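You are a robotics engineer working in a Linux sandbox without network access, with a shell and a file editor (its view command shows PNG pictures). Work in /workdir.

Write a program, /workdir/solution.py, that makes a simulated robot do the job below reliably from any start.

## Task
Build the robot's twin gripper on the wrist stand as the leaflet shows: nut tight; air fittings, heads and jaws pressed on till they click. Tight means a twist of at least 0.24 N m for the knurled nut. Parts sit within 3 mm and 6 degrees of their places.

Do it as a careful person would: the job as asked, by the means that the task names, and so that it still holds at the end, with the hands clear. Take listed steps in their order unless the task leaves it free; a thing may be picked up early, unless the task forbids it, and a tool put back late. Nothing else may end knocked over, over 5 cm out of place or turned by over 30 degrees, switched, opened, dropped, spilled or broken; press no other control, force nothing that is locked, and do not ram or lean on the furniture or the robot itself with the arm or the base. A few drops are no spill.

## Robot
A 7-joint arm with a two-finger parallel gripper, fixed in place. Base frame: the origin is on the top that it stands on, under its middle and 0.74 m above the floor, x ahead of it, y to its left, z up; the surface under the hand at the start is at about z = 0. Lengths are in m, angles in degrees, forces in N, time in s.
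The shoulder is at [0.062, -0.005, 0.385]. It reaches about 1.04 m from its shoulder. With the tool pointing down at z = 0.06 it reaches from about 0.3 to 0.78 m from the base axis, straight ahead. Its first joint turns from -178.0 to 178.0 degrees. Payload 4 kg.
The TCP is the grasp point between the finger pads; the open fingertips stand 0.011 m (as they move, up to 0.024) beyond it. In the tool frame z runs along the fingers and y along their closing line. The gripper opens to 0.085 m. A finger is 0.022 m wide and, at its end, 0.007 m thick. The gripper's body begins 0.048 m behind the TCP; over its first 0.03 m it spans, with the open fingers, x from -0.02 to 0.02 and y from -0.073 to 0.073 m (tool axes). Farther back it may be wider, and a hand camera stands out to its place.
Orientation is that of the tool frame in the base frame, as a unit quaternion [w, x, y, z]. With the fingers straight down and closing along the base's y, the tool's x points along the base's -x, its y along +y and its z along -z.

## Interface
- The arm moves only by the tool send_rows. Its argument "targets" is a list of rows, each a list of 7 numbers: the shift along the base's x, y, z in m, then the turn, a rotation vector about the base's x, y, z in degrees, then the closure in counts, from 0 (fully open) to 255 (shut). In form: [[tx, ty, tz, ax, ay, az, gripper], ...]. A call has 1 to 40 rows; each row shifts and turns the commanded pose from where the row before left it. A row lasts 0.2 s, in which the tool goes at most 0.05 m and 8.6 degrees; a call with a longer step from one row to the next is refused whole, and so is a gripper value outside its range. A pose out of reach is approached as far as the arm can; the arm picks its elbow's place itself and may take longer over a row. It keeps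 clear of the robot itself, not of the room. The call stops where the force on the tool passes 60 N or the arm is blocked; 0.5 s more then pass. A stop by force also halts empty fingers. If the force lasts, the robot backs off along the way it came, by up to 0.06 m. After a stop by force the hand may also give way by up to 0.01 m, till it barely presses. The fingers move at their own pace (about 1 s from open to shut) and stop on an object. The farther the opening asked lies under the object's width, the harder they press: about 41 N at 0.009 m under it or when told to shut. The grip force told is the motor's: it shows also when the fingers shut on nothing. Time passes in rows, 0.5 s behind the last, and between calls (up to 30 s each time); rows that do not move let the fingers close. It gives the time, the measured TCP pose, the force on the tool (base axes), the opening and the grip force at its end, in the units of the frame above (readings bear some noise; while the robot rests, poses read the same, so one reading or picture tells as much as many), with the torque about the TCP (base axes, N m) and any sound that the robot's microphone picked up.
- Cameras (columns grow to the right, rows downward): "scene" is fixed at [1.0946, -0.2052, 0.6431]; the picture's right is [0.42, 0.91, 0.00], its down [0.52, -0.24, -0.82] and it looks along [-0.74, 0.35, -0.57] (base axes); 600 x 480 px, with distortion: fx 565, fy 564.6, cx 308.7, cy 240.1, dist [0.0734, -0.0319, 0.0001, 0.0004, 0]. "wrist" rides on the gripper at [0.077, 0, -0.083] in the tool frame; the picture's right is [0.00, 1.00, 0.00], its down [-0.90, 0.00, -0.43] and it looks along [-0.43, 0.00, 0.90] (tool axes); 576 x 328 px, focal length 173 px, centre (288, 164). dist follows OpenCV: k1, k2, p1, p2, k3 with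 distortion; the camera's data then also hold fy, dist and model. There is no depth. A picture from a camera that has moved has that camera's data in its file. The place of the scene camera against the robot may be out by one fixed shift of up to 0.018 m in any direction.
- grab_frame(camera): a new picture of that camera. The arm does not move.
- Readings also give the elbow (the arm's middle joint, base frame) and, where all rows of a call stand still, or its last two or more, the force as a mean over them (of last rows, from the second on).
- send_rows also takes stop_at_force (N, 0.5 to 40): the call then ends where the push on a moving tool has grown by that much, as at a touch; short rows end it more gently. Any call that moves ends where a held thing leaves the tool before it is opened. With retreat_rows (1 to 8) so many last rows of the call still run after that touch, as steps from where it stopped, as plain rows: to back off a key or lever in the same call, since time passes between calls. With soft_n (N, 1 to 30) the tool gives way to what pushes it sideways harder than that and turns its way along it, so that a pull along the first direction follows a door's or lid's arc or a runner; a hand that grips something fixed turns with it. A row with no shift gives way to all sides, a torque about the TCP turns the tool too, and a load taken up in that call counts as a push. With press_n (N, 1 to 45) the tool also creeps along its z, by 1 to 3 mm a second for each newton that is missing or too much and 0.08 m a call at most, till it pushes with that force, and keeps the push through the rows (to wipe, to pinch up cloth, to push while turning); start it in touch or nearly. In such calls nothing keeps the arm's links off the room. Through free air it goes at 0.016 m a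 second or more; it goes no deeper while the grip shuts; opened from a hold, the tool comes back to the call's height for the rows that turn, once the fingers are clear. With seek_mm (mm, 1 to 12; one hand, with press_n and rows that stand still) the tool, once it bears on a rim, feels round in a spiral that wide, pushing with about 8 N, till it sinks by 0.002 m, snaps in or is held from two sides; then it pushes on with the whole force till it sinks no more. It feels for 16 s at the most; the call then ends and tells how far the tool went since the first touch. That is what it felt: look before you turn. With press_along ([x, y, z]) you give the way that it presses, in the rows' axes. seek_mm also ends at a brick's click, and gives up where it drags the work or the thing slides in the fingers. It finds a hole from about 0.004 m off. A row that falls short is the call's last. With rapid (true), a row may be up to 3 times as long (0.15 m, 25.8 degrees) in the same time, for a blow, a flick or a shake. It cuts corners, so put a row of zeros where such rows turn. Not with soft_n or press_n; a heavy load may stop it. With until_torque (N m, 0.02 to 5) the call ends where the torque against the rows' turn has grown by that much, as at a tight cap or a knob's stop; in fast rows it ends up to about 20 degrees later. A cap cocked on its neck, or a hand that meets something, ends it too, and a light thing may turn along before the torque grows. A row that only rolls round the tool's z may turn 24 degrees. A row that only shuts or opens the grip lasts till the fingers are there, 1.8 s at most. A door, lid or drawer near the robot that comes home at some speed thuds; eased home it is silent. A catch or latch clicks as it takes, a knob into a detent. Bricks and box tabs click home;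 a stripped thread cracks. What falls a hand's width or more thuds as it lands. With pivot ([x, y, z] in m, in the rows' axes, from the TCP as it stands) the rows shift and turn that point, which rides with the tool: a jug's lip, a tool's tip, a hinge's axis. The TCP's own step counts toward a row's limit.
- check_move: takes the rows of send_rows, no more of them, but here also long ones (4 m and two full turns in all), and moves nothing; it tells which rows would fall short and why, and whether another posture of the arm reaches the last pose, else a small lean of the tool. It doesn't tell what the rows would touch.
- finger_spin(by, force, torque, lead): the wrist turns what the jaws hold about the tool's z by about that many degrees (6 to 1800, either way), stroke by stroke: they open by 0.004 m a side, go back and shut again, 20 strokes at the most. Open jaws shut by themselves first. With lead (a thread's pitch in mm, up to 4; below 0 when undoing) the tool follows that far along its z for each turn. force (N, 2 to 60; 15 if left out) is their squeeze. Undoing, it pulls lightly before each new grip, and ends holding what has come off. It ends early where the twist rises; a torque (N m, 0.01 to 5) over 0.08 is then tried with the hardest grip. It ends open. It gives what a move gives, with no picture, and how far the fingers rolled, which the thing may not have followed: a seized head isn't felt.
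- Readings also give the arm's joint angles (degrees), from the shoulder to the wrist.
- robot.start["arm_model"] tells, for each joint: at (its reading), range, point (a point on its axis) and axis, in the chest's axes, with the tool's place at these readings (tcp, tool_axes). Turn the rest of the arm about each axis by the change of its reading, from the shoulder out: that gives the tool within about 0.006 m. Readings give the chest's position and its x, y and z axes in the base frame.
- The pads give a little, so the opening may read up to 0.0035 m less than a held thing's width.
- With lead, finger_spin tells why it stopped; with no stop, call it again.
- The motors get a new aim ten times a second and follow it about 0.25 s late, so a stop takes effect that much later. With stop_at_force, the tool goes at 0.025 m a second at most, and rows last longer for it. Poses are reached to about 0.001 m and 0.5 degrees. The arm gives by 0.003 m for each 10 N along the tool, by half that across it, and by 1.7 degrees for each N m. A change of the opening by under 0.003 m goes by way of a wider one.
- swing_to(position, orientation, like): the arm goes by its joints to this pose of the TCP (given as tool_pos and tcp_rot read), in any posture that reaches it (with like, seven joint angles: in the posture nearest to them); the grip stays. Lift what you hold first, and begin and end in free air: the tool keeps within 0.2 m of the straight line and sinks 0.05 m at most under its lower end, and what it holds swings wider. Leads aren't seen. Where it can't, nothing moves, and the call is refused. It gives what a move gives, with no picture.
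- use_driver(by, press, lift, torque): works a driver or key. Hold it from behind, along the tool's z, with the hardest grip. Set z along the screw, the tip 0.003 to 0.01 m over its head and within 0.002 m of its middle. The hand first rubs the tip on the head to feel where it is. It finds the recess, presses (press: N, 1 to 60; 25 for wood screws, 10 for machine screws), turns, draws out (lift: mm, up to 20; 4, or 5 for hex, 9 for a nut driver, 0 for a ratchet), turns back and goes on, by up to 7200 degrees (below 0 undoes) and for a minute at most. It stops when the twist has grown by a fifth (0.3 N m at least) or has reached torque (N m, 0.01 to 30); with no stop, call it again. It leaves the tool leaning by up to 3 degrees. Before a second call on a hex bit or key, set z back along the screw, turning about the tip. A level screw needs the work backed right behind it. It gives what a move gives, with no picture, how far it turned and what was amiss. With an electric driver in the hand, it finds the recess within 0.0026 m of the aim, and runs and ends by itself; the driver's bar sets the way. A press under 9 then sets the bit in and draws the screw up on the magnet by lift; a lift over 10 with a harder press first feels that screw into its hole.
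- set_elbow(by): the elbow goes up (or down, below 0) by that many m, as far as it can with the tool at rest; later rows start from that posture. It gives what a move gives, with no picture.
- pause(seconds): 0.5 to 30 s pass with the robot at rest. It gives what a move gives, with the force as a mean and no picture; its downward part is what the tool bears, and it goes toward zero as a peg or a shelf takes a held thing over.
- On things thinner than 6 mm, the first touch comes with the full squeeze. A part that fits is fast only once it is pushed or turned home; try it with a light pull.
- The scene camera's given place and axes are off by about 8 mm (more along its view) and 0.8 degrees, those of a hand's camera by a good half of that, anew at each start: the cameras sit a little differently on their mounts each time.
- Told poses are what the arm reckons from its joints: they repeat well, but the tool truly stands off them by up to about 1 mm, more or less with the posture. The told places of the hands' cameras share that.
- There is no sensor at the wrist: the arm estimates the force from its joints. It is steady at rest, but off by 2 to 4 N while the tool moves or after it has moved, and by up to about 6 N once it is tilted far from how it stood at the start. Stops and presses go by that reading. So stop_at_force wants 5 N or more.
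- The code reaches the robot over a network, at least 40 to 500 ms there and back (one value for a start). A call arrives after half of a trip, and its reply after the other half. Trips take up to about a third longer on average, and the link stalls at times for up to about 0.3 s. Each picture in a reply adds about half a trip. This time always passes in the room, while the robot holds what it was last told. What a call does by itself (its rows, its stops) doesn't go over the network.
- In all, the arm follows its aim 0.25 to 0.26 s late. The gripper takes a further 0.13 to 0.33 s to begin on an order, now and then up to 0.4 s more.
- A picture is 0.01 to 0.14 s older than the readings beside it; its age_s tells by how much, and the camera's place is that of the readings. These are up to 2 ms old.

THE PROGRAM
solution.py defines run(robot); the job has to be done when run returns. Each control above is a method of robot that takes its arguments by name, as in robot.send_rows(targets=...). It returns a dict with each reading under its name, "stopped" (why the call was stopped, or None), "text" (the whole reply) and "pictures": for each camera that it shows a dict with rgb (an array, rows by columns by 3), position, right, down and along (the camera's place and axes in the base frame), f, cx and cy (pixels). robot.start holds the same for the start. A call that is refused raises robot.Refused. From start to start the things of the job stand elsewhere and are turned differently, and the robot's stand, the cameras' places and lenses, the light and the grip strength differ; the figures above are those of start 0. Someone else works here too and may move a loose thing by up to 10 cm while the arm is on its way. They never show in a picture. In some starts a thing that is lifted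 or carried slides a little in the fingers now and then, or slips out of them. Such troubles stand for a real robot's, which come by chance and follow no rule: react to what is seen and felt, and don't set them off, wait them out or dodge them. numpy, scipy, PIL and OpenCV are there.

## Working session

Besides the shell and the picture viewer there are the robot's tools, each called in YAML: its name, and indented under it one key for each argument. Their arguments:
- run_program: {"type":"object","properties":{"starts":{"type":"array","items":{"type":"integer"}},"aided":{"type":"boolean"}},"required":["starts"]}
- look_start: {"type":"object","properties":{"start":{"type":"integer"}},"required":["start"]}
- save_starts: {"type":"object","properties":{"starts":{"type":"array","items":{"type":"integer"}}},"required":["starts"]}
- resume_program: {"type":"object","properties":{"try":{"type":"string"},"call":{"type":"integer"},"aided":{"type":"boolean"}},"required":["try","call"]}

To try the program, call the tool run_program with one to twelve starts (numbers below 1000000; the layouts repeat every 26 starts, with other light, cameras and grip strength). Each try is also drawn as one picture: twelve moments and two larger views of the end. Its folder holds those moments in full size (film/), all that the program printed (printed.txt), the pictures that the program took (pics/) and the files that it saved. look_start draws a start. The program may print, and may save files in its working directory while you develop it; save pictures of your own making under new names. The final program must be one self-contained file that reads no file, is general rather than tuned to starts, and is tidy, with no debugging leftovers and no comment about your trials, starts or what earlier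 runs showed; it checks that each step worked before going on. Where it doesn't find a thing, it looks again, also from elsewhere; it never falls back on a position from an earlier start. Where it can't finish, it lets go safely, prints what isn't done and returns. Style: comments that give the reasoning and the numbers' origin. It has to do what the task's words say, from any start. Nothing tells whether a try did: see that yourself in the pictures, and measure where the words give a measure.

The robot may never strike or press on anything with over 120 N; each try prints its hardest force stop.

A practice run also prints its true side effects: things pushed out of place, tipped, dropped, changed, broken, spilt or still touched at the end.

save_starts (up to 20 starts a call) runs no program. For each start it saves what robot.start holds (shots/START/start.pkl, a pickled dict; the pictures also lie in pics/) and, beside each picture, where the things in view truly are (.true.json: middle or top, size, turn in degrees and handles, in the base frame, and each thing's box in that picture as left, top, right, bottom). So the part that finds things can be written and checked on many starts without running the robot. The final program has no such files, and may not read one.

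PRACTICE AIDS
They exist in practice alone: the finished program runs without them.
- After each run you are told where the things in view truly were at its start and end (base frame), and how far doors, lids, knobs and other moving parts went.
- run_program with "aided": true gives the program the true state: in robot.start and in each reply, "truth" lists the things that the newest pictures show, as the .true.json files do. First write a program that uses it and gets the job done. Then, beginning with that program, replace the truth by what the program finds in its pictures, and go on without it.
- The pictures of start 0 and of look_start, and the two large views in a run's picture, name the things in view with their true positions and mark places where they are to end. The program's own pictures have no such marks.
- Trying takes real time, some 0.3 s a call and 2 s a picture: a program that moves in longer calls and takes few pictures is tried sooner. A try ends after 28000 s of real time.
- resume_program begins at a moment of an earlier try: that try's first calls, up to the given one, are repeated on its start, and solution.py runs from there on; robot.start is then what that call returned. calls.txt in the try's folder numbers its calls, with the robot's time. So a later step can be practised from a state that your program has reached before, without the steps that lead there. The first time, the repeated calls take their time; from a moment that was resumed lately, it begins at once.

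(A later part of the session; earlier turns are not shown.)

run_program:
  starts: [168,169,170,171,172,173,174,175,176,177,178,179]
  aided: true

```text
start 168: the program ran to its end; ended at 1106 s after 424 calls; force stops 0; side effects: none; picture: runs/024_start168/film.png
truly, at the start (base frame, m): thick dowel middle [0.464, 0.162, 0.016], turned -99.0 degrees; thin dowel middle [0.558, 0.131, 0.016], turned 11.0 degrees; carrier bar middle [0.245, 0.191, 0.011], turned -178.0 degrees; thick washer middle [0.548, -0.19, 0.005], turned -65.0 degrees; knurled nut middle [0.539, 0.189, 0.011], turned 101.0 degrees; air fitting middle [0.961, 0.071, 0.019], turned -73.0 degrees; air fitting middle [0.847, 0.053, 0.019], turned 105.0 degrees; blue gripper head middle [0.474, -0.099, 0.028], turned -161.0 degrees; black vee jaw middle [0.306, -0.003, 0.022], turned 116.0 degrees; black vee jaw middle [0.355, 0.031, 0.022], turned 49.0 degrees; orange gripper head middle [0.93, -0.137, 0.028], turned 89.0 degrees; white vee jaw middle [0.616, 0.101, 0.022], turned 179.0 degrees; white vee jaw middle [0.614, 0.051, 0.022], turned 65.0 degrees; leaflet middle [0.484, 0.329, 0.133], turned 0.0 degrees
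truly, at the end (base frame, m): thick dowel middle [0.469, 0.045, 0.063], turned -105.0 degrees; thin dowel middle [0.531, 0.045, 0.063], turned 0.0 degrees; carrier bar middle [0.501, 0.045, 0.071], turned 0.0 degrees; thick washer middle [0.501, 0.045, 0.077], turned -30.0 degrees; knurled nut middle [0.5, 0.045, 0.093], turned 75.0 degrees; air fitting middle [0.614, 0.046, 0.081], turned -68.0 degrees; air fitting middle [0.388, 0.045, 0.081], turned 45.0 degrees; blue gripper head middle [0.432, 0.045, 0.1], turned 180.0 degrees; black vee jaw middle [0.432, 0.073, 0.138], turned 179.0 degrees; black vee jaw middle [0.432, 0.017, 0.138], turned 0.0 degrees; orange gripper head middle [0.57, 0.045, 0.1], turned 0.0 degrees; white vee jaw middle [0.57, 0.073, 0.138], turned 180.0 degrees; white vee jaw middle [0.569, 0.017, 0.138], turned 0.0 degrees; leaflet middle [0.484, 0.329, 0.133], turned 0.0 degrees; dowel holder middle [0.77, 0.15, 0.008], turned 0.0 degrees
Trying again: the orange gripper head slipped out of the fingers.
calls 424 t 1106 cpu 108 seated 13 catches 8 unheard 0

start 169: the program ran to its end; ended at 805 s after 339 calls; force stops 0; side effects: none; picture: runs/024_start169/film.png
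truly, at the start (base frame, m): thick dowel middle [0.764, 0.425, 0.016], turned 141.0 degrees; thin dowel middle [0.476, 0.285, 0.016], turned 12.0 degrees; carrier bar middle [0.04, 0.377, 0.011], turned -77.0 degrees; thick washer middle [0.468, 0.129, 0.005], turned -7.0 degrees; knurled nut middle [0.306, 0.354, 0.011], turned 165.0 degrees; air fitting middle [0.603, 0.213, 0.019], turned -56.0 degrees; air fitting middle [0.65, 0.439, 0.019], turned -3.0 degrees; blue gripper head middle [0.366, 0.071, 0.028], turned -179.0 degrees; black vee jaw middle [0.133, 0.19, 0.022], turned 31.0 degrees; black vee jaw middle [0.165, 0.392, 0.022], turned 140.0 degrees; orange gripper head middle [0.455, 0.371, 0.028], turned 82.0 degrees; white vee jaw middle [0.749, 0.136, 0.022], turned -136.0 degrees; white vee jaw middle [0.527, 0.034, 0.022], turned -49.0 degrees; leaflet middle [0.359, 0.542, 0.133], turned 2.0 degrees
truly, at the end (base frame, m): thick dowel middle [0.319, 0.245, 0.063], turned 79.0 degrees; thin dowel middle [0.381, 0.245, 0.063], turned 19.0 degrees; carrier bar middle [0.35, 0.245, 0.071], turned 0.0 degrees; thick washer middle [0.35, 0.246, 0.077], turned 40.0 degrees; knurled nut middle [0.35, 0.245, 0.093], turned 129.0 degrees; air fitting middle [0.237, 0.246, 0.081], turned -15.0 degrees; air fitting middle [0.463, 0.245, 0.081], turned -17.0 degrees; blue gripper head middle [0.281, 0.245, 0.1], turned 0.0 degrees; black vee jaw middle [0.281, 0.217, 0.138], turned 0.0 degrees; black vee jaw middle [0.281, 0.273, 0.138], turned -180.0 degrees; orange gripper head middle [0.419, 0.245, 0.1], turned -180.0 degrees; white vee jaw middle [0.419, 0.217, 0.138], turned 0.0 degrees; white vee jaw middle [0.419, 0.273, 0.138], turned 0.0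 degrees; dowel holder middle [0.62, 0.35, 0.008], turned 0.0 degrees; leaflet middle [0.359, 0.542, 0.133], turned 2.0 degrees
calls 339 t 805 cpu 54 seated 13 catches 8 unheard 0

start 170: the program ran to its end; ended at 736 s after 306 calls; force stops 0; side effects: none; picture: runs/024_start170/film.png
truly, at the start (base frame, m): thick dowel middle [0.448, 0.398, 0.016], turned -167.0 degrees; thin dowel middle [0.163, 0.241, 0.016], turned 93.0 degrees; carrier bar middle [0.658, 0.445, 0.011], turned -133.0 degrees; thick washer middle [0.4, 0.127, 0.005], turned 76.0 degrees; knurled nut middle [0.253, 0.237, 0.011], turned -56.0 degrees; air fitting middle [0.257, 0.306, 0.019], turned 144.0 degrees; air fitting middle [0.124, 0.442, 0.019], turned 143.0 degrees; blue gripper head middle [0.467, 0.224, 0.028], turned -143.0 degrees; black vee jaw middle [0.527, 0.487, 0.022], turned -98.0 degrees; black vee jaw middle [0.655, 0.529, 0.022], turned -78.0 degrees; orange gripper head middle [0.163, 0.125, 0.028], turned 57.0 degrees; white vee jaw middle [0.23, 0.446, 0.022], turned -88.0 degrees; white vee jaw middle [0.314, -0.085, 0.022], turned -166.0 degrees; leaflet middle [0.645, 0.157, 0.133], turned -134.0 degrees; dowel holder middle [0.269, 0.057, 0.008], turned -135.0 degrees
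truly, at the end (base frame, m): thick dowel middle [0.408, 0.344, 0.063], turned 178.0 degrees; thin dowel middle [0.364, 0.3, 0.063], turned 47.0 degrees; carrier bar middle [0.386, 0.322, 0.071], turned -135.0 degrees; thick washer middle [0.386, 0.321, 0.077], turned 100.0 degrees; knurled nut middle [0.385, 0.322, 0.093], turned -71.0 degrees; air fitting middle [0.465, 0.402, 0.081], turned 135.0 degrees; blue gripper head middle [0.435, 0.371, 0.1], turned -135.0 degrees; black vee jaw middle [0.415, 0.39, 0.138], turned -135.0 degrees; black vee jaw middle [0.454, 0.351, 0.138], turned -135.0 degrees; orange gripper head middle [0.338, 0.272, 0.1], turned 46.0 degrees; white vee jaw middle [0.318, 0.292, 0.138], turned -135.0 degrees; white vee jaw middle [0.358, 0.253, 0.138], turned -134.0 degrees; leaflet middle [0.645, 0.157, 0.133], turned -134.0 degrees; dowel holder middle [0.269, 0.057, 0.008], turned -135.0 degrees
calls 306 t 736 cpu 44 seated 13 catches 8 unheard 0

start 171: the program ran to its end; ended at 974 s after 457 calls; force stops 0; side effects: none; picture: runs/024_start171/film.png
truly, at the start (base frame, m): thick dowel middle [0.533, 0.192, 0.016], turned 44.0 degrees; thin dowel middle [0.603, 0.179, 0.016], turned 100.0 degrees; carrier bar middle [0.025, 0.462, 0.011], turned 78.0 degrees; thick washer middle [0.532, 0.035, 0.005], turned -10.0 degrees; knurled nut middle [0.352, 0.119, 0.011], turned 152.0 degrees; air fitting middle [0.471, 0.243, 0.019], turned -19.0 degrees; air fitting middle [0.538, 0.416, 0.019], turned 86.0 degrees; blue gripper head middle [0.427, 0.364, 0.028], turned 126.0 degrees; black vee jaw middle [0.274, 0.238, 0.022], turned -143.0 degrees; black vee jaw middle [0.04, 0.3, 0.022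], turned 16.0 degrees; orange gripper head middle [0.872, 0.178, 0.028], turned -19.0 degrees; white vee jaw middle [0.567, 0.279, 0.022], turned 119.0 degrees; white vee jaw middle [0.664, 0.433, 0.022], turned 61.0 degrees; leaflet middle [0.382, 0.547, 0.133], turned 3.0 degrees; dowel holder middle [0.67, 0.35, 0.008], turned 0.0 degrees
truly, at the end (base frame, m): thick dowel middle [0.369, 0.245, 0.063], turned 36.0 degrees; thin dowel middle [0.431, 0.245, 0.063], turned 117.0 degrees; carrier bar middle [0.4, 0.245, 0.071], turned 0.0 degrees; thick washer middle [0.4, 0.245, 0.077], turned 30.0 degrees; knurled nut middle [0.4, 0.245, 0.093], turned 139.0 degrees; air fitting middle [0.513, 0.245, 0.081], turned -48.0 degrees; air fitting middle [0.287, 0.245, 0.081], turned 98.0 degrees; blue gripper head middle [0.331, 0.245, 0.1], turned -180.0 degrees; black vee jaw middle [0.331, 0.217, 0.138], turned 180.0 degrees; black vee jaw middle [0.331, 0.273, 0.138], turned 0.0 degrees; orange gripper head middle [0.469, 0.245, 0.1], turned 0.0 degrees; white vee jaw middle [0.469, 0.217, 0.138], turned 180.0 degrees; white vee jaw middle [0.469, 0.273, 0.138], turned -180.0 degrees; leaflet middle [0.382, 0.547, 0.133], turned 3.0 degrees; dowel holder middle [0.67, 0.35, 0.008], turned 0.0 degrees
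Trying again: the thick washer slipped out of the fingers.
Trying again: the grasp on the knurled nut failed.
Trying again: the air fitting slipped out of the fingers.
Trying again: the white vee jaw slipped out of the fingers.
calls 457 t 974 cpu 133 seated 13 catches 8 unheard 0

start 172: the program ran to its end; ended at 827 s after 327 calls; force stops 0; side effects: none; picture: runs/024_start172/film.png
truly, at the start (base frame, m): thick dowel middle [0.503, 0.339, 0.016], turned -23.0 degrees; thin dowel middle [0.339, -0.139, 0.016], turned -132.0 degrees; carrier bar middle [0.759, 0.504, 0.011], turned -111.0 degrees; thick washer middle [0.545, 0.069, 0.005], turned -168.0 degrees; knurled nut middle [0.644, 0.349, 0.011], turned -97.0 degrees; air fitting middle [0.435, -0.072, 0.019], turned -128.0 degrees; air fitting middle [0.356, 0.124, 0.019], turned 40.0 degrees; blue gripper head middle [0.597, 0.398, 0.028], turned 129.0 degrees; black vee jaw middle [0.571, 0.321, 0.022], turned -26.0 degrees; black vee jaw middle [0.567, 0.511, 0.022], turned 66.0 degrees; orange gripper head middle [0.378, 0.295, 0.028], turned 70.0 degrees; white vee jaw middle [0.367, 0.189, 0.022], turned 145.0 degrees; white vee jaw middle [0.526, -0.032, 0.022], turned 36.0 degrees; dowel holder middle [0.41, -0.014, 0.008], turned -135.0 degrees; leaflet middle [0.789, 0.091, 0.133], turned -132.0 degrees
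truly, at the end (base frame, m): thick dowel middle [0.549, 0.273, 0.063], turned -45.0 degrees; thin dowel middle [0.505, 0.229, 0.063], turned -76.0 degrees; carrier bar middle [0.527, 0.252, 0.071], turned -135.0 degrees; thick washer middle [0.527, 0.251, 0.077], turned -143.0 degrees; knurled nut middle [0.527, 0.251, 0.093], turned -120.0 degrees; air fitting middle [0.447, 0.172, 0.081], turned -103.0 degrees; air fitting middle [0.607, 0.331, 0.081], turned 45.0 degrees; blue gripper head middle [0.576, 0.3, 0.1], turned 45.0 degrees; black vee jaw middle [0.556, 0.32, 0.138], turned 45.0 degrees; black vee jaw middle [0.596, 0.281, 0.138], turned 45.0 degrees; orange gripper head middle [0.478, 0.203, 0.1], turned 45.0 degrees; white vee jaw middle [0.459, 0.223, 0.138], turned 45.0 degrees; white vee jaw middle [0.498, 0.183, 0.138], turned 45.0 degrees; dowel holder middle [0.41, -0.014, 0.008], turned -135.0 degrees; leaflet middle [0.789, 0.091, 0.133], turned -132.0 degrees
calls 327 t 826 cpu 69 seated 13 catches 8 unheard 0

start 173: the program ran to its end; ended at 969 s after 413 calls; force stops 0; side effects: none; picture: runs/024_start173/film.png
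truly, at the start (base frame, m): thick dowel middle [0.196, -0.493, 0.016], turned 76.0 degrees; thin dowel middle [0.069, -0.669, 0.016], turned 119.0 degrees; carrier bar middle [0.235, -0.15, 0.011], turned -89.0 degrees; thick washer middle [0.02, -0.448, 0.005], turned 16.0 degrees; knurled nut middle [0.281, -0.381, 0.011], turned 63.0 degrees; air fitting middle [0.127, -0.645, 0.019], turned 98.0 degrees; air fitting middle [0.045, -0.521, 0.019], turned 76.0 degrees; blue gripper head middle [0.27, -0.483, 0.028], turned 105.0 degrees; black vee jaw middle [-0.034, -0.4, 0.022], turned -137.0 degrees; black vee jaw middle [0.005, -0.267, 0.022], turned 58.0 degrees; orange gripper head middle [0.16, -0.779, 0.028], turned 34.0 degrees; white vee jaw middle [0.091, -0.505, 0.022], turned -13.0 degrees; white vee jaw middle [0.171, -0.568, 0.022], turned -120.0 degrees; leaflet middle [0.453, -0.383, 0.133], turned -93.0 degrees; dowel holder middle [0.25, -0.67, 0.008], turned -90.0 degrees
truly, at the end (base frame, m): thick dowel middle [0.145, -0.369, 0.063], turned 73.0 degrees; thin dowel middle [0.145, -0.431, 0.063], turned 133.0 degrees; carrier bar middle [0.145, -0.4, 0.071], turned -91.0 degrees; thick washer middle [0.145, -0.4, 0.077], turned 34.0 degrees; knurled nut middle [0.145, -0.4, 0.093], turned 29.0 degrees; air fitting middle [0.144, -0.513, 0.081], turned 78.0 degrees; blue gripper head middle [0.146, -0.331, 0.1], turned 90.0 degrees; black vee jaw middle [0.118, -0.331, 0.138], turned -90.0 degrees; black vee jaw middle [0.174, -0.332, 0.138], turned 90.0 degrees; orange gripper head middle [0.144, -0.469, 0.1], turned 89.0 degrees; white vee jaw middle [0.172, -0.47, 0.138], turned -91.0 degrees; white vee jaw middle [0.116, -0.469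, 0.138], turned -91.0 degrees; dowel holder middle [0.25, -0.67, 0.008], turned -90.0 degrees; leaflet middle [0.453, -0.383, 0.133], turned -93.0 degrees
Trying again: the orange gripper head slipped out of the fingers.
Trying again: the orange gripper head isn't where it was seen.
calls 413 t 969 cpu 124 seated 13 catches 8 unheard 0

start 174: the program ran to its end; ended at 836 s after 344 calls; force stops 0; side effects: none; picture: runs/024_start174/film.png
truly, at the start (base frame, m): thick dowel middle [0.507, -0.465, 0.016], turned 6.0 degrees; thin dowel middle [0.356, -0.254, 0.016], turned 107.0 degrees; carrier bar middle [0.367, 0.132, 0.011], turned 12.0 degrees; thick washer middle [0.215, -0.488, 0.005], turned 100.0 degrees; knurled nut middle [0.273, -0.405, 0.011], turned -83.0 degrees; air fitting middle [0.21, -0.439, 0.019], turned 54.0 degrees; air fitting middle [0.184, -0.546, 0.019], turned 173.0 degrees; blue gripper head middle [0.271, -0.053, 0.028], turned 35.0 degrees; black vee jaw middle [0.421, -0.116, 0.022], turned 171.0 degrees; black vee jaw middle [0.231, 0.213, 0.022], turned 169.0 degrees; orange gripper head middle [0.096, -0.169, 0.028], turned 83.0 degrees; white vee jaw middle [0.408, -0.303, 0.022], turned 160.0 degrees; white vee jaw middle [0.289, -0.631, 0.022], turned 3.0 degrees; dowel holder middle [0.35, -0.47, 0.008], turned -90.0 degrees
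truly, at the end (base frame, m): thick dowel middle [0.245, -0.169, 0.063], turned 39.0 degrees; thin dowel middle [0.245, -0.231, 0.063], turned 105.0 degrees; carrier bar middle [0.245, -0.2, 0.071], turned -90.0 degrees; thick washer middle [0.245, -0.2, 0.077], turned 130.0 degrees; knurled nut middle [0.245, -0.2, 0.093], turned -75.0 degrees; air fitting middle [0.245, -0.087, 0.081], turned 175.0 degrees; air fitting middle [0.245, -0.313, 0.081], turned 179.0 degrees; blue gripper head middle [0.437, -0.124, 0.061], turned 82.0 degrees; black vee jaw middle [0.465, -0.128, 0.022], turned 82.0 degrees; black vee jaw middle [0.409, -0.12, 0.022], turned 81.0 degrees; orange gripper head middle [0.245, -0.269, 0.1], turned 90.0 degrees; white vee jaw middle [0.408, -0.303, 0.022], turned 160.0 degrees; white vee jaw middle [0.289, -0.631, 0.022], turned 3.0 degrees; leaflet middle [0.571, -0.193, 0.133], turned -94.0 degrees; dowel holder middle [0.35, -0.47, 0.008], turned -90.0 degrees
Trying again: there is no free way to where the hand has to go.
Trying again: there is no free way to where the hand has to go.
Trying again: there is no free way to where the hand has to go.
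Trying again: there is no free way to where the hand has to go.
Trying again: there is no free way to where the hand has to go.
Trying again: there is no free way to where the hand has to go.
Trying again: there is no free way to where the hand has to go.
Trying again: there is no free way to where the hand has to go.
Trying again: there is no free way to where the hand has to go.
Trying again: there is no free way to where the hand has to go.
Trying again: there is no free way to where the hand has to go.
Trying again: there is no free way to where the hand has to go.
Trying again: there is no free way to where the hand has to go.
Trying again: there is no free way to where the hand has to go.
Trying again: there is no free way to where the hand has to go.
FAIL Stuck("the black vee jaw couldn't be fitted")
calls 344 t 836 cpu 62 seated 10 catches 5 unheard 0

start 175: the program ran to its end; ended at 923 s after 375 calls; force stops 0; side effects: none; picture: runs/024_start175/film.png
truly, at the start (base frame, m): thick dowel middle [0.704, 0.015, 0.016], turned 139.0 degrees; thin dowel middle [0.579, 0.063, 0.016], turned 148.0 degrees; carrier bar middle [0.144, 0.312, 0.011], turned -1.0 degrees; thick washer middle [0.332, 0.178, 0.005], turned -17.0 degrees; knurled nut middle [0.344, 0.318, 0.011], turned 159.0 degrees; air fitting middle [0.825, 0.144, 0.019], turned 38.0 degrees; air fitting middle [0.601, 0.14, 0.019], turned -25.0 degrees; blue gripper head middle [0.493, 0.014, 0.028], turned 164.0 degrees; black vee jaw middle [0.444, 0.325, 0.022], turned -11.0 degrees; black vee jaw middle [0.193, 0.223, 0.022], turned 80.0 degrees; orange gripper head middle [0.922, 0.184, 0.028], turned -26.0 degrees; white vee jaw middle [0.643, 0.224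, 0.022], turned 79.0 degrees; white vee jaw middle [0.74, 0.14, 0.022], turned 61.0 degrees
truly, at the end (base frame, m): thick dowel middle [0.419, 0.195, 0.063], turned 166.0 degrees; thin dowel middle [0.481, 0.195, 0.063], turned 166.0 degrees; carrier bar middle [0.451, 0.195, 0.071], turned 0.0 degrees; thick washer middle [0.45, 0.195, 0.077], turned -11.0 degrees; knurled nut middle [0.45, 0.195, 0.093], turned 117.0 degrees; air fitting middle [0.564, 0.195, 0.081], turned 49.0 degrees; blue gripper head middle [0.382, 0.195, 0.1], turned 180.0 degrees; black vee jaw middle [0.381, 0.167, 0.138], turned 0.0 degrees; black vee jaw middle [0.382, 0.223, 0.138], turned -180.0 degrees; orange gripper head middle [0.52, 0.195, 0.1], turned 0.0 degrees; white vee jaw middle [0.52, 0.167, 0.138], turned -180.0 degrees; white vee jaw middle [0.52, 0.223, 0.138], turned -179.0 degrees; dowel holder middle [0.72, 0.3, 0.008], turned 0.0 degrees; leaflet middle [0.515, 0.482, 0.133], turned -2.0 degrees
calls 375 t 923 cpu 57 seated 13 catches 8 unheard 0

start 176: the program ran to its end; ended at 1063 s after 482 calls; force stops 1, the hardest at 62 N; side effects: none; picture: runs/024_start176/film.png
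truly, at the start (base frame, m): thick dowel middle [0.561, -0.124, 0.016], turned 115.0 degrees; thin dowel middle [0.505, 0.142, 0.016], turned -121.0 degrees; carrier bar middle [0.773, 0.531, 0.011], turned -102.0 degrees; thick washer middle [0.404, 0.17, 0.005], turned 24.0 degrees; knurled nut middle [0.613, 0.342, 0.011], turned 143.0 degrees; air fitting middle [0.462, 0.328, 0.019], turned -3.0 degrees; air fitting middle [0.645, 0.207, 0.019], turned 28.0 degrees; blue gripper head middle [0.578, 0.398, 0.028], turned -52.0 degrees; black vee jaw middle [0.653, 0.378, 0.022], turned 145.0 degrees; black vee jaw middle [0.745, 0.306, 0.022], turned 53.0 degrees; orange gripper head middle [0.2, 0.148, 0.028], turned 129.0 degrees; white vee jaw middle [0.468, 0.116, 0.022], turned 117.0 degrees; white vee jaw middle [0.37, 0.3, 0.022], turned 170.0 degrees; dowel holder middle [0.41, -0.014, 0.008], turned -135.0 degrees; leaflet middle [0.742, 0.055, 0.133], turned -130.0 degrees
truly, at the end (base frame, m): thin dowel middle [0.505, 0.229, 0.063], turned -106.0 degrees; carrier bar middle [0.527, 0.251, 0.071], turned -135.0 degrees; thick washer middle [0.527, 0.252, 0.077], turned 41.0 degrees; knurled nut middle [0.527, 0.251, 0.093], turned 114.0 degrees; air fitting middle [0.607, 0.332, 0.081], turned -7.0 degrees; blue gripper head middle [0.576, 0.301, 0.1], turned -135.0 degrees; black vee jaw middle [0.57, 0.313, 0.016], turned 139.0 degrees; black vee jaw middle [0.745, 0.306, 0.022], turned 53.0 degrees; orange gripper head middle [0.479, 0.202, 0.101], turned 46.0 degrees; white vee jaw middle [0.37, 0.3, 0.022], turned 170.0 degrees; leaflet middle [0.742, 0.055, 0.133], turned -130.0 degrees; dowel holder middle [0.41, -0.014, 0.008],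 turned -135.0 degrees
Trying again: the grasp on the thick washer failed.
Trying again: the grasp on the thick washer failed.
Trying again: the air fitting slipped out of the fingers.
Trying again: the orange gripper head slipped out of the fingers.
Trying again: the black vee jaw slipped out of the fingers.
FAIL Stuck('there is no way to grasp the black vee jaw where it is')
calls 482 t 1062 cpu 169 seated 9 catches 3 unheard 0

start 177: the program ran to its end; ended at 828 s after 334 calls; force stops 0; side effects: none; picture: runs/024_start177/film.png
truly, at the start (base frame, m): thick dowel middle [0.258, 0.138, 0.016], turned 79.0 degrees; thin dowel middle [0.515, -0.101, 0.016], turned 99.0 degrees; carrier bar middle [0.176, 0.341, 0.011], turned 110.0 degrees; thick washer middle [0.46, -0.185, 0.005], turned -69.0 degrees; knurled nut middle [0.283, 0.061, 0.011], turned 176.0 degrees; air fitting middle [0.724, -0.104, 0.019], turned 24.0 degrees; air fitting middle [0.792, -0.115, 0.019], turned -147.0 degrees; blue gripper head middle [0.231, -0.1, 0.028], turned -22.0 degrees; black vee jaw middle [0.297, -0.048, 0.022], turned -24.0 degrees; black vee jaw middle [0.342, 0.13, 0.022], turned 123.0 degrees; orange gripper head middle [0.751, -0.266, 0.028], turned 114.0 degrees; white vee jaw middle [0.599, -0.274, 0.022], turned 105.0 degrees; white vee jaw middle [0.496, -0.259, 0.022], turned -61.0 degrees; dowel holder middle [0.651, -0.156, 0.008], turned -45.0 degrees; leaflet middle [0.612, 0.169, 0.133], turned -45.0 degrees
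truly, at the end (base frame, m): thick dowel middle [0.364, -0.017, 0.063], turned 60.0 degrees; thin dowel middle [0.407, -0.061, 0.063], turned 101.0 degrees; carrier bar middle [0.386, -0.039, 0.071], turned -45.0 degrees; thick washer middle [0.385, -0.039, 0.077], turned -48.0 degrees; knurled nut middle [0.385, -0.039, 0.093], turned 125.0 degrees; air fitting middle [0.466, -0.119, 0.081], turned -163.0 degrees; blue gripper head middle [0.337, 0.01, 0.1], turned 135.0 degrees; black vee jaw middle [0.318, -0.01, 0.138], turned 135.0 degrees; black vee jaw middle [0.357, 0.03, 0.138], turned 135.0 degrees; orange gripper head middle [0.435, -0.088, 0.1], turned 135.0 degrees; white vee jaw middle [0.454, -0.068, 0.138], turned 136.0 degrees; white vee jaw middle [0.415, -0.108, 0.138], turned -45.0 degrees; dowel holder middle [0.651, -0.156, 0.008], turned -45.0 degrees; leaflet middle [0.612, 0.169, 0.133], turned -45.0 degrees
calls 334 t 828 cpu 78 seated 13 catches 8 unheard 0

start 178: the program ran to its end; ended at 893 s after 371 calls; force stops 0; side effects: none; picture: runs/024_start178/film.png
truly, at the start (base frame, m): thick dowel middle [0.103, -0.618, 0.016], turned 7.0 degrees; thin dowel middle [-0.034, -0.477, 0.016], turned 67.0 degrees; carrier bar middle [0.225, -0.092, 0.011], turned -81.0 degrees; thick washer middle [0.053, -0.559, 0.005], turned -122.0 degrees; knurled nut middle [0.157, -0.468, 0.011], turned -39.0 degrees; air fitting middle [0.049, -0.368, 0.019], turned 83.0 degrees; air fitting middle [0.371, -0.57, 0.019], turned 98.0 degrees; blue gripper head middle [0.123, -0.15, 0.028], turned -74.0 degrees; black vee jaw middle [0.258, -0.289, 0.022], turned 171.0 degrees; black vee jaw middle [0.049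, -0.242, 0.022], turned 3.0 degrees; orange gripper head middle [0.444, -0.681, 0.028], turned 132.0 degrees; white vee jaw middle [0.136, -0.752, 0.022], turned 57.0 degrees; white vee jaw middle [0.191, -0.532, 0.022], turned -133.0 degrees; leaflet middle [0.438, -0.326, 0.133], turned -96.0 degrees; dowel holder middle [0.25, -0.62, 0.008], turned -90.0 degrees
truly, at the end (base frame, m): thick dowel middle [0.145, -0.319, 0.063], turned 24.0 degrees; thin dowel middle [0.145, -0.381, 0.063], turned 90.0 degrees; carrier bar middle [0.145, -0.351, 0.071], turned -90.0 degrees; thick washer middle [0.145, -0.35, 0.077], turned -109.0 degrees; knurled nut middle [0.145, -0.35, 0.093], turned -38.0 degrees; air fitting middle [0.145, -0.464, 0.081], turned 91.0 degrees; blue gripper head middle [0.145, -0.282, 0.1], turned -90.0 degrees; black vee jaw middle [0.117, -0.282, 0.138], turned 90.0 degrees; black vee jaw middle [0.173, -0.282, 0.138], turned 90.0 degrees; orange gripper head middle [0.145, -0.42, 0.1], turned 90.0 degrees; white vee jaw middle [0.173, -0.42, 0.138], turned 90.0 degrees; white vee jaw middle [0.117, -0.42, 0.138], turned -90.0 degrees; dowel holder middle [0.25, -0.62, 0.008], turned -90.0 degrees; leaflet middle [0.438, -0.326, 0.133], turned -96.0 degrees
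calls 371 t 892 cpu 88 seated 13 catches 8 unheard 0

start 179: the program ran to its end; ended at 892 s after 395 calls; force stops 0; side effects: none; picture: runs/024_start179/film.png
truly, at the start (base frame, m): thick dowel middle [0.668, 0.26, 0.016], turned -87.0 degrees; thin dowel middle [0.781, 0.554, 0.016], turned -30.0 degrees; carrier bar middle [0.3, 0.26, 0.011], turned 35.0 degrees; thick washer middle [0.549, 0.07, 0.005], turned -162.0 degrees; knurled nut middle [0.633, 0.151, 0.011], turned -1.0 degrees; air fitting middle [0.736, 0.542, 0.019], turned 23.0 degrees; air fitting middle [0.552, 0.283, 0.019], turned -74.0 degrees; blue gripper head middle [0.35, 0.077, 0.028], turned -70.0 degrees; black vee jaw middle [0.351, 0.199, 0.022], turned -62.0 degrees; black vee jaw middle [0.397, 0.164, 0.022], turned -14.0 degrees; orange gripper head middle [0.6, 0.384, 0.028], turned 164.0 degrees; white vee jaw middle [0.613, 0.283, 0.022], turned 23.0 degrees; white vee jaw middle [0.576, 0.628, 0.022], turned -10.0 degrees
truly, at the end (base frame, m): thick dowel middle [0.441, 0.222, 0.063], turned -85.0 degrees; thin dowel middle [0.485, 0.266, 0.063], turned -93.0 degrees; carrier bar middle [0.463, 0.244, 0.071], turned 45.0 degrees; thick washer middle [0.463, 0.245, 0.077], turned -133.0 degrees; knurled nut middle [0.463, 0.244, 0.093], turned 7.0 degrees; air fitting middle [0.543, 0.324, 0.081], turned 28.0 degrees; blue gripper head middle [0.414, 0.196, 0.1], turned -135.0 degrees; black vee jaw middle [0.434, 0.176, 0.138], turned -135.0 degrees; black vee jaw middle [0.394, 0.216, 0.138], turned 45.0 degrees; orange gripper head middle [0.512, 0.293, 0.1], turned -135.0 degrees; white vee jaw middle [0.532, 0.273, 0.138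], turned 45.0 degrees; white vee jaw middle [0.492, 0.313, 0.138], turned 45.0 degrees; dowel holder middle [0.58, 0.509, 0.008], turned 45.0 degrees; leaflet middle [0.253, 0.473, 0.133], turned 45.0 degrees
calls 395 t 892 cpu 109 seated 13 catches 8 unheard 0
```

```bash
cd /workdir; python summ.py 024 | cut -c1-1200
```

```text
024_start168 | [245 734s] DROP orange head; rec v62 #0 None; rec v67 #1 [803, -86, 0] up1.0  e[0.2, -1.2, -0.5]; held v78 black jaw SLID [1.4, -0.0, -1.5] 0.46/0.58 e[-1.2, 0.2, -0.4]; [349 960s] pressed black jaw 0.1; [395 1049s] pressed white jaw 0.2; [403 1065s] POP white jaw; [408 1077s] pressed white jaw -0.3; [419 1098s] pressed white jaw -0.1
024_start169 | [273 687s] pressed black jaw 0.1; [316 762s] pressed white jaw 0.2; [324 775s] POP white jaw; [329 786s] pressed white jaw -0.1; [337 801s] pressed white jaw 0.2
024_start170 | [239 617s] pressed black jaw -0.0; [282 689s] pressed white jaw -0.1; [291 704s] POP white jaw; [296 715s] pressed white jaw -0.0; [304 732s] pressed white jaw -0.1
024_start171 | [121 252s] DROP thick washer; rec v31 #0 [492, 129, 0] up1.0  e[-0.2, -0.9, 0.1]; [157 309s] grasp on the knurled nut failed.; rec v40 #0 [280, 158, 0] up1.0  e[-0.1, 0.3, 0.1]; [202 560s] pressed knurled nut -0.7; [228 600s] DROP air fitting; rec v54 #0 [403, -20, 0] up1.0  e[-0.7, -0.1, -0.4]; [359 814s] pressed black jaw 0.2; [389 857s] DROP white jaw; rec v87 #0 [644, 419, 0] up1.0  e[-0.8, 0.2, 0.0]; [434 932s] pressed white jaw 0.2; [442 945s] POP white jaw; [447 955s] pressed white jaw -0.2; [455 970s] pressed white jaw -0.4
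024_start172 | [257 699s] pressed black jaw 0.3; [304 781s] pressed white jaw 0.2; [312 794s] POP white jaw; [317 806s] pressed white jaw 0.1; [325 822s] pressed white jaw -0.1
024_start173 | seat v26 carrier bar [0.2, 0.3, -0.3, -0.3] 0.53; grasped v33 knurled nut sh0.72 e[1.0, -2.3, 0.1]; held v34 knurled nut  [0.6, 0.4, -0.7] 0.72/0.74 e[0.1, -2.4, 0.3]; [156 511s] pressed knurled nut -0.1; held v38 air fitting  [-0.3, 0.1, -0.9] 0.63/0.66 e[0.2, -2.2, -0.2]; [172 540s] POP air fitting; [178 549s] pressed air fitting -0.4; [225 627s] DROP orange head; rec v53 #0 [152, -784, 0] up1.0  e[-0.1, -0.6, -0.5]; [246 662s] orange gripper head isn't where it was seen.; rec v61 #0 None; rec v66 #1 [182, -706, 0] up1.0  e[0.4, -1.2, -0.5]; [345 850s] pressed black jaw 0.5; [390 926s] pressed white jaw 0.6; [398 939s] POP white jaw; [403 950s] pressed white jaw 0.3; [411 965s] pressed white jaw 0.4
024_start174 | held v14 thin dowel SLID [7.0, -0.0, 0.6] 0.44/0.93 e[-0.1, -1.1, 0.1]; held v15 thin dowel SLID [7.1, 0.1, -0.4] 0.45/0.87 e[0.4, -0.8, 0.4]; [271 724s] pressed black jaw -0.2; [279 741s] pressed black jaw -0.5; rec v63 #0 [272, -132, 117] up1.0 TILT e[-0.5, -0.7, -0.7]; [292 773s] PRINT Trying again: there is no free way to where the hand h; [301 789s] POP black jaw; held v66 black jaw SLID [28.3, -1.2, -0.2] 0.31/0.87 e[0.1, -0.1, -1.1]; held v67 black jaw SLID [28.1, -0.2, -4.7] 0.28/0.55 e[-10.6, -1.0, 0.4]; held v68 black jaw SLID [28.7, -5.3, 4.6] 0.31/0.79 e[-3.2, -0.4, -2.1]; seat v68 black jaw [-1.1, 0.1, -0.0, -0.0] 0.35; [314 808s] hard black jaw; [318 814s] PRINT Trying again: there is no free way to where the hand h; [320 815s] PRINT Trying again: there is no free way to where the hand h; [322 817s] PRINT Trying again: there is no free way to where the hand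 h; [324 819s] PRINT Trying again: there is no free way to where the hand h; [326 821s] PRINT Trying again: there is no free way to where the hand h; [328 822s] PRINT Trying again: there is no free way to where the hand h; [330 824s] PRINT Trying again: there is no free way to where the hand h; [332 8
024_start175 | [176 550s] hard air fitting; [204 600s] hard blue head; [300 783s] pressed black jaw 0.4; [349 873s] pressed white jaw 0.5; [357 887s] POP white jaw; [362 899s] pressed white jaw 0.3; [370 916s] pressed white jaw 0.3
024_start176 | [137 277s] hard carrier bar; grasped v30 thick washer sh0.07 e[0.1, 0.6, 0.1]; [173 338s] grasp on the thick washer failed.; rec v34 #0 [404, 171, 0] up1.0  e[-0.3, 0.6, 0.1]; [205 400s] grasp on the thick washer failed.; rec v39 #0 [370, 228, 0] up1.0  e[-0.5, 0.8, 0.1]; [289 709s] DROP air fitting; rec v58 #0 [592, 208, 8] up0.0  e[-0.1, 0.0, 0.2]; [339 793s] hard air fitting; [357 825s] POP air fitting; [363 837s] pressed air fitting -0.4; [392 885s] DROP orange head; rec v78 #0 [346, 211, 0] up1.0  e[0.1, 0.2, -0.5]; [438 967s] DROP black jaw; [450 988s] POP black jaw; rec v92 #0 None; rec v95 #1 [557, 298, 24] up-0.36 TILT e[0.3, -0.2, -0.0]; [482 1062s] FAIL Traceback (most recent call last):
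024_start177 | [243 670s] hard black jaw; [269 713s] pressed black jaw -0.0; [311 783s] pressed white jaw -0.0; [319 797s] POP white jaw; [324 808s] pressed white jaw -0.1; [332 824s] pressed white jaw -0.1
024_start178 | [347 846s] pressed white jaw 0.2; [356 862s] POP white jaw; [361 872s] pressed white jaw 0.1; [369 888s] pressed white jaw 0.2
024_start179 | [86 175s] pressed thin dowel -0.3; rec v49 #0 [297, 160, 0] up1.0  e[-0.1, 0.6, -0.5]; [314 761s] pressed black jaw 0.2; held v68 white jaw  [-0.0, 0.0, -0.1] 0.98/0.98 e[-1.3, 1.7, 0.1]; [369 846s] pressed white jaw 0.6; [378 860s] POP white jaw; [383 870s] pressed white jaw 0.2; [393 889s] pressed white jaw 0.2
thick dowel          grasp share min 0.61 med 0.77 err 0.9 | held min 0.57 err 0.6 | seat 0.74 | height min 0.62 med 0.72
thin dowel           grasp share min 0.61 med 0.69 err 1.0 | held min 0.44 err 0.9 | seat 0.78 | height min 0.66 med 0.75
black vee jaw        grasp share min 0.46 med 0.78 err 0.7 | held min 0.28 err 0.8 | seat 0.35 | height min 0.18 med 0.83
white vee jaw        grasp share min 0.64 med 0.86 err 0.7 | held min 0.65 err 0.8 | seat 0.63 | height min 0.80 med 0.95
carrier bar          grasp share min 0.65 med 0.80 err 0.5 | held min 0.66 err 0.7 | seat 0.53 | height min 0.73 med 0.85
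thick washer         grasp share min 0.07 med 0.82 err 0.7 | held min 0.66 err 0.4 | seat 0.72 | height min 0.77 med 0.81
knurled nut          grasp share min 0.47 med 0.81 err 0.7 | held min 0.72 err 0.7 | seat 0.75 | height min 0.82 med 0.86
air fitting          grasp share min 0.58 med 0.69 err 0.7 | held min 0.63 err 0.6 | seat 0.64 | height min 0.71 med 0.82
blue gripper head    grasp share min 0.53 med 0.72 err 0.7 | held min 0.59 err 0.9 | seat 0.63 | height min 0.71 med 0.80
orange gripper head  grasp share min 0.58 med 0.69 err 0.7 | held min 0.57 err 0.9 | seat 0.74 | height min 0.70 med 0.82
```

```bash
cd /workdir; awk '/STEP black/{f=1} f' runs/024_start174/log.txt | cut -c1-200 | head -70; grep -h -A12 "DONE" runs/024_start1{68,69,70,71,72}/log.txt | grep -v "\* send" | cut -c1-130
```

```text
[228 644s] STEP black vee jaw cpu 48
[232 652s] confirm v52 black vee jaw [ 420.8 -117.2    0.1] moved [-0.2  0.8  0. ] err (array([-0.3, -0.3,  0. ]), 0.0) cost 1.8 lean 15 spin 86 seat True w28 off0 pitch 0
[235 659s] closed 28.1 None F [1.8 0.5 1.8]
[236 659s] grasped v53 [ 0.3  1.2 -0.1] 0.66 err (array([ 0.7, -1.5, -0.2]), -0.1)
[240 666s] held v54 [ 0.   0.1 -0.3] 0.8  [-0.1  0.  -0.7] 0.8 err (array([-0.7, -0.9, -0.5]), 0.0)
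[240 666s] seat v54 [-0.1  0.3 -1.1  0.1] 0.81 held err (array([-0.7, -0.9, -0.5]), 0.0)
[241 669s] push [-0.5 -0.4 15.3] aim [ 0.  0. 15.] F [1.4 1.2 0.3]  28.1
[242 672s] push [-0.5  0.   2.7] aim [0. 0. 3.] F [1.3 1.3 0.1]  28.1
[243 673s] push [-0.4 -0.1  2.2] aim [0.  0.  1.5] F [1.  1.5 2.8]  28.1
[244 675s]   * send_rows {} None snap
[246 677s] height v55 [-0.2  0.3 -0.6] 0.97 err (array([-0.3, -0.9, -0. ]), -0.1)
[246 677s] STEP black vee jaw cpu 49
[249 682s] confirm v56 black vee jaw [231.1 211.4   0.1] moved [1.  1.7 0. ] err (array([1.1, 0.1, 0. ]), -0.2) cost 0.8 lean 5 spin 27 seat True w28 off0 pitch 0
[252 690s] closed 28.1 None F [1.1 0.3 1.4]
[253 690s] grasped v57 [ 0.2  0.3 -0.2] 0.84 err (array([-0.3, -0.1, -0.1]), -0.0)
[256 697s] held v58 [-0.1  0.1 -0.2] 0.82  [-0.1  0.1 -0.2] 0.81 err (array([-0.8, -0.5, -0.2]), 0.2)
[256 697s] seat v58 [-0.2 -0.6 -0.2  0.1] 0.79 held err (array([-0.8, -0.5, -0.2]), 0.2)
[257 700s] push [ 0.4 -0.  14.8] aim [ 0.  0. 15.] F [ 1.   0.7 -0.2]  28.1
[258 702s] push [-0.1  0.2  2.8] aim [0. 0. 3.] F [1.  0.1 1.3]  28.1
[259 703s] push [ 0.5 -0.3  1.7] aim [0.  0.  1.5] F [1.4 0.8 2.3]  28.1
[262 706s] height v59 [-0.5  0.   0.4] 0.85 err (array([-0.3, -1. , -2. ]), -0.1)
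[271 724s] pressed [-0.4 -0.7 -0.2] aim [ 0.   0.  -5.2] F [-1.2  0.6 11.5]  32.5
[279 741s] pressed [ 0.1 -0.6 -0.5] aim [ 0.   0.  -5.2] F [ 0.1  2.1 10. ]  0.0
[291 762s] recovered v63 black vee jaw 0 (array([ 272.4, -131.7,  117.4]), 'up', [0.0, -0.0, 1.0], 'flat', np.False_, 'err', (array([-0.5, -0.7, -0.7]), -0.7)) cpu 60
[292 773s] PRINT Trying again: there is no free way to where the hand has to go.
[296 779s] confirm v64 black vee jaw [ 272.7 -132.   116. ] moved [0. 0. 0.] err (array([-0.3, -1. , -2. ]), -0.1) cost 0.8 lean 10 spin 26 seat True w28 off0 pitch 0
[299 787s] closed 28.1 None F [0.9 1.7 1.6]
[300 787s] grasped v65 [-0.4  1.3  0.2] 0.84 err (array([-1.6, -0.3, -0.7]), 0.1)
[301 789s]   * send_rows {} None snap, pop
[303 790s] held v66 [ 0.1 -0.  -0. ] 0.31 SLID [28.3 -1.2 -0.2] 0.87 err (array([ 0.1, -0.1, -1.1]), -0.3)
[306 794s] held v67 [ 0.4 -0.2 -0.1] 0.28 SLID [28.1 -0.2 -4.7] 0.55 err (array([-10.6,  -1. ,   0.4]), 0.4)
[309 798s] held v68 [ 0.5 -0.2  0. ] 0.31 SLID [28.7 -5.3  4.6] 0.79 err (array([-3.2, -0.4, -2.1]), -0.2)
[309 798s] seat v68 [-1.1  0.1 -0.  -0. ] 0.35 held err (array([-3.2, -0.4, -2.1]), -0.2)
[310 800s] push [ 0.8 -0.7 14.8] aim [ 0.  0. 15.] F [ 0.8  2.2 -2.3]  28.1
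[311 803s]   * send_rows {'stop_at_force': 10} stopped in row 8: the force on the tool changed by as much as was asked; the commanded pose now lies on the row's line, as far along as the tool got None
[311 803s] push [ 3.8 -1.   9.4] aim [0.  0.  9.5] F [-0.5  2.  -3.2]  28.1
[312 805s] push [ 4.5 -0.7 10.6] aim [ 0.   0.  11.4] F [-0.3  1.6 -4.5]  28.1
[313 807s] push [ 6.9 -1.5  6.4] aim [0. 0. 3.] F [4.6 1.2 7.9]  28.1
[314 808s] push [ 6.5 -1.7  6.5] aim [0.  0.  4.9] F [4.2 1.8 4. ]  28.1
[317 812s] height v69 [-0.3  0.5  0.4] 0.27 err (array([-136.3,  -12. ,  116. ]), 8.9)
[318 814s] PRINT Trying again: there is no free way to where the hand has to go.
[319 814s] height v70 [-0.3  0.9  0.4] 0.24 err (array([-136.3,  -12. ,  116. ]), 8.9)
[320 815s] PRINT Trying again: there is no free way to where the hand has to go.
[321 815s] height v71 [-0.1  0.8  0.1] 0.23 err (array([-136.3,  -12. ,  116. ]), 8.9)
[322 817s] PRINT Trying again: there is no free way to where the hand has to go.
[323 817s] height v72 [-0.1  0.5 -0.1] 0.26 err (array([-136.3,  -12. ,  116. ]), 8.9)
[324 819s] PRINT Trying again: there is no free way to where the hand has to go.
[325 819s] height v73 [-0.2  0.5  0. ] 0.22 err (array([-136.3,  -12. ,  116. ]), 8.9)
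[326 821s] PRINT Trying again: there is no free way to where the hand has to go.
[327 821s] height v74 [-0.2  0.5  0.1] 0.21 err (array([-136.3,  -12. ,  116. ]), 8.9)
[328 822s] PRINT Trying again: there is no free way to where the hand has to go.
[329 822s] height v75 [-0.1  0.7  0. ] 0.23 err (array([-136.3,  -12. ,  116. ]), 8.9)
[330 824s] PRINT Trying again: there is no free way to where the hand has to go.
[331 824s] height v76 [ 0.1  0.6 -0.2] 0.25 err (array([-136.3,  -12. ,  116. ]), 8.9)
[332 826s] PRINT Trying again: there is no free way to where the hand has to go.
[333 826s] height v77 [ 0.1  0.6 -0.2] 0.2 err (array([-136.3,  -12. ,  116. ]), 8.9)
[334 828s] PRINT Trying again: there is no free way to where the hand has to go.
[335 828s] height v78 [-0.2  0.8  4.3] 0.29 err (array([-136.3,  -12. ,  116. ]), 8.9)
[336 829s] PRINT Trying again: there is no free way to where the hand has to go.
[337 829s] height v79 [-0.2  0.7  0.1] 0.21 err (array([-136.3,  -12. ,  116. ]), 8.9)
[338 831s] PRINT Trying again: there is no free way to where the hand has to go.
[339 831s] height v80 [-0.3  0.6  0.2] 0.23 err (array([-136.3,  -12. ,  116. ]), 8.9)
[340 833s] PRINT Trying again: there is no free way to where the hand has to go.
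[341 833s] height v81 [-0.2  0.5  0.2] 0.23 err (array([-136.3,  -12. ,  116. ]), 8.9)
[342 834s] PRINT Trying again: there is no free way to where the hand has to go.
[343 834s] height v82 [-0.2  0.4  0.2] 0.18 err (array([-136.3,  -12. ,  116. ]), 8.9)
[344 836s] PRINT Trying again: there is no free way to where the hand has to go.
[344 836s] FAIL Traceback (most recent call last):
  File "solution.py", line 2464, in run
    else: s.survey(); s.assemble()
[397 1053s] DONE
[401 1062s] poptest 2 [-0.4 -1.9  4.2] 
[402 1064s] poptest 4 [-1.6 -1.9  9. ] 
[403 1065s] poptest 6 [-1.8  0.2 10.9] pop
[408 1077s] pressed [ 0.7  0.5 -0.3] aim [ 0.   0.  -5.2] F [-1.9 -2.6 10.3] pop 50.0
[419 1098s] pressed [ 0.1  0.1 -0.1] aim [ 0.   0.  -5.2] F [-1.7 -2.1  9.6] popsnap 32.0
[424 1106s] poptest end 8 popsnap
--
[318 766s] DONE
[322 773s] poptest 2 [ 0.1 -2.   4.6] 
[323 774s] poptest 4 [-1.2 -2.4  8.7] 
[324 775s] poptest 6 [-1.8 -1.9 11.3] pop
[329 786s] pressed [ 0.2  0.5 -0.1] aim [ 0.   0.  -5.2] F [-0.5 -1.7 10.5] pop 50.0
[337 801s] pressed [0.2 0.3 0.2] aim [ 0.   0.  -5.2] F [-0.4 -3.1  6.7] popsnap 31.6
[339 805s] poptest end 8 popsnap
--
[284 692s] DONE
[288 700s] poptest 2 [-0.3  1.1  5.1] 
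[289 702s] poptest 4 [-0.9  0.2  8.4] 
[290 703s] poptest 6 [-1.9 -0.2 12. ] 
[291 704s] poptest 8 [-1.7  0.2 13.3] pop
[296 715s] pressed [ 1.1  0.3 -0. ] aim [ 0.   0.  -5.2] F [ 0.5 -0.7  8.4] pop 49.6
[304 732s] pressed [ 1.4  0.8 -0.1] aim [ 0.   0.  -5.2] F [ 0.2 -1.1 10.2] popsnap 32.5
[306 736s] poptest end 8 popsnap
--
[436 935s] DONE
[440 943s] poptest 2 [-1.2 -0.1  5.7] 
[441 944s] poptest 4 [-2.5 -0.9 10.1] 
[442 945s] poptest 6 [-2.3 -1.5 11.1] pop
[447 955s] pressed [ 0.2  0.1 -0.2] aim [ 0.   0.  -5.2] F [-1.6 -1.  13.1] pop 50.0
[455 970s] pressed [-0.2 -0.3 -0.4] aim [ 0.   0.  -5.2] F [-0.4 -2.2 11. ] popsnap 32.4
[457 974s] poptest end 8 popsnap
--
[306 784s] DONE
[310 792s] poptest 2 [0.7 0.  3.7] 
[311 793s] poptest 4 [-1.  -1.   7.4] 
[312 794s] poptest 6 [-0.6 -0.5  9.8] pop
[317 806s] pressed [0.5 0.3 0.1] aim [ 0.   0.  -5.2] F [-2.2 -1.8  9.8] pop 49.6
[325 822s] pressed [ 0.4  0.3 -0.1] aim [ 0.   0.  -5.2] F [ 0.7 -2.  11.1] popsnap 32.4
[327 826s] poptest end 8 popsnap
```

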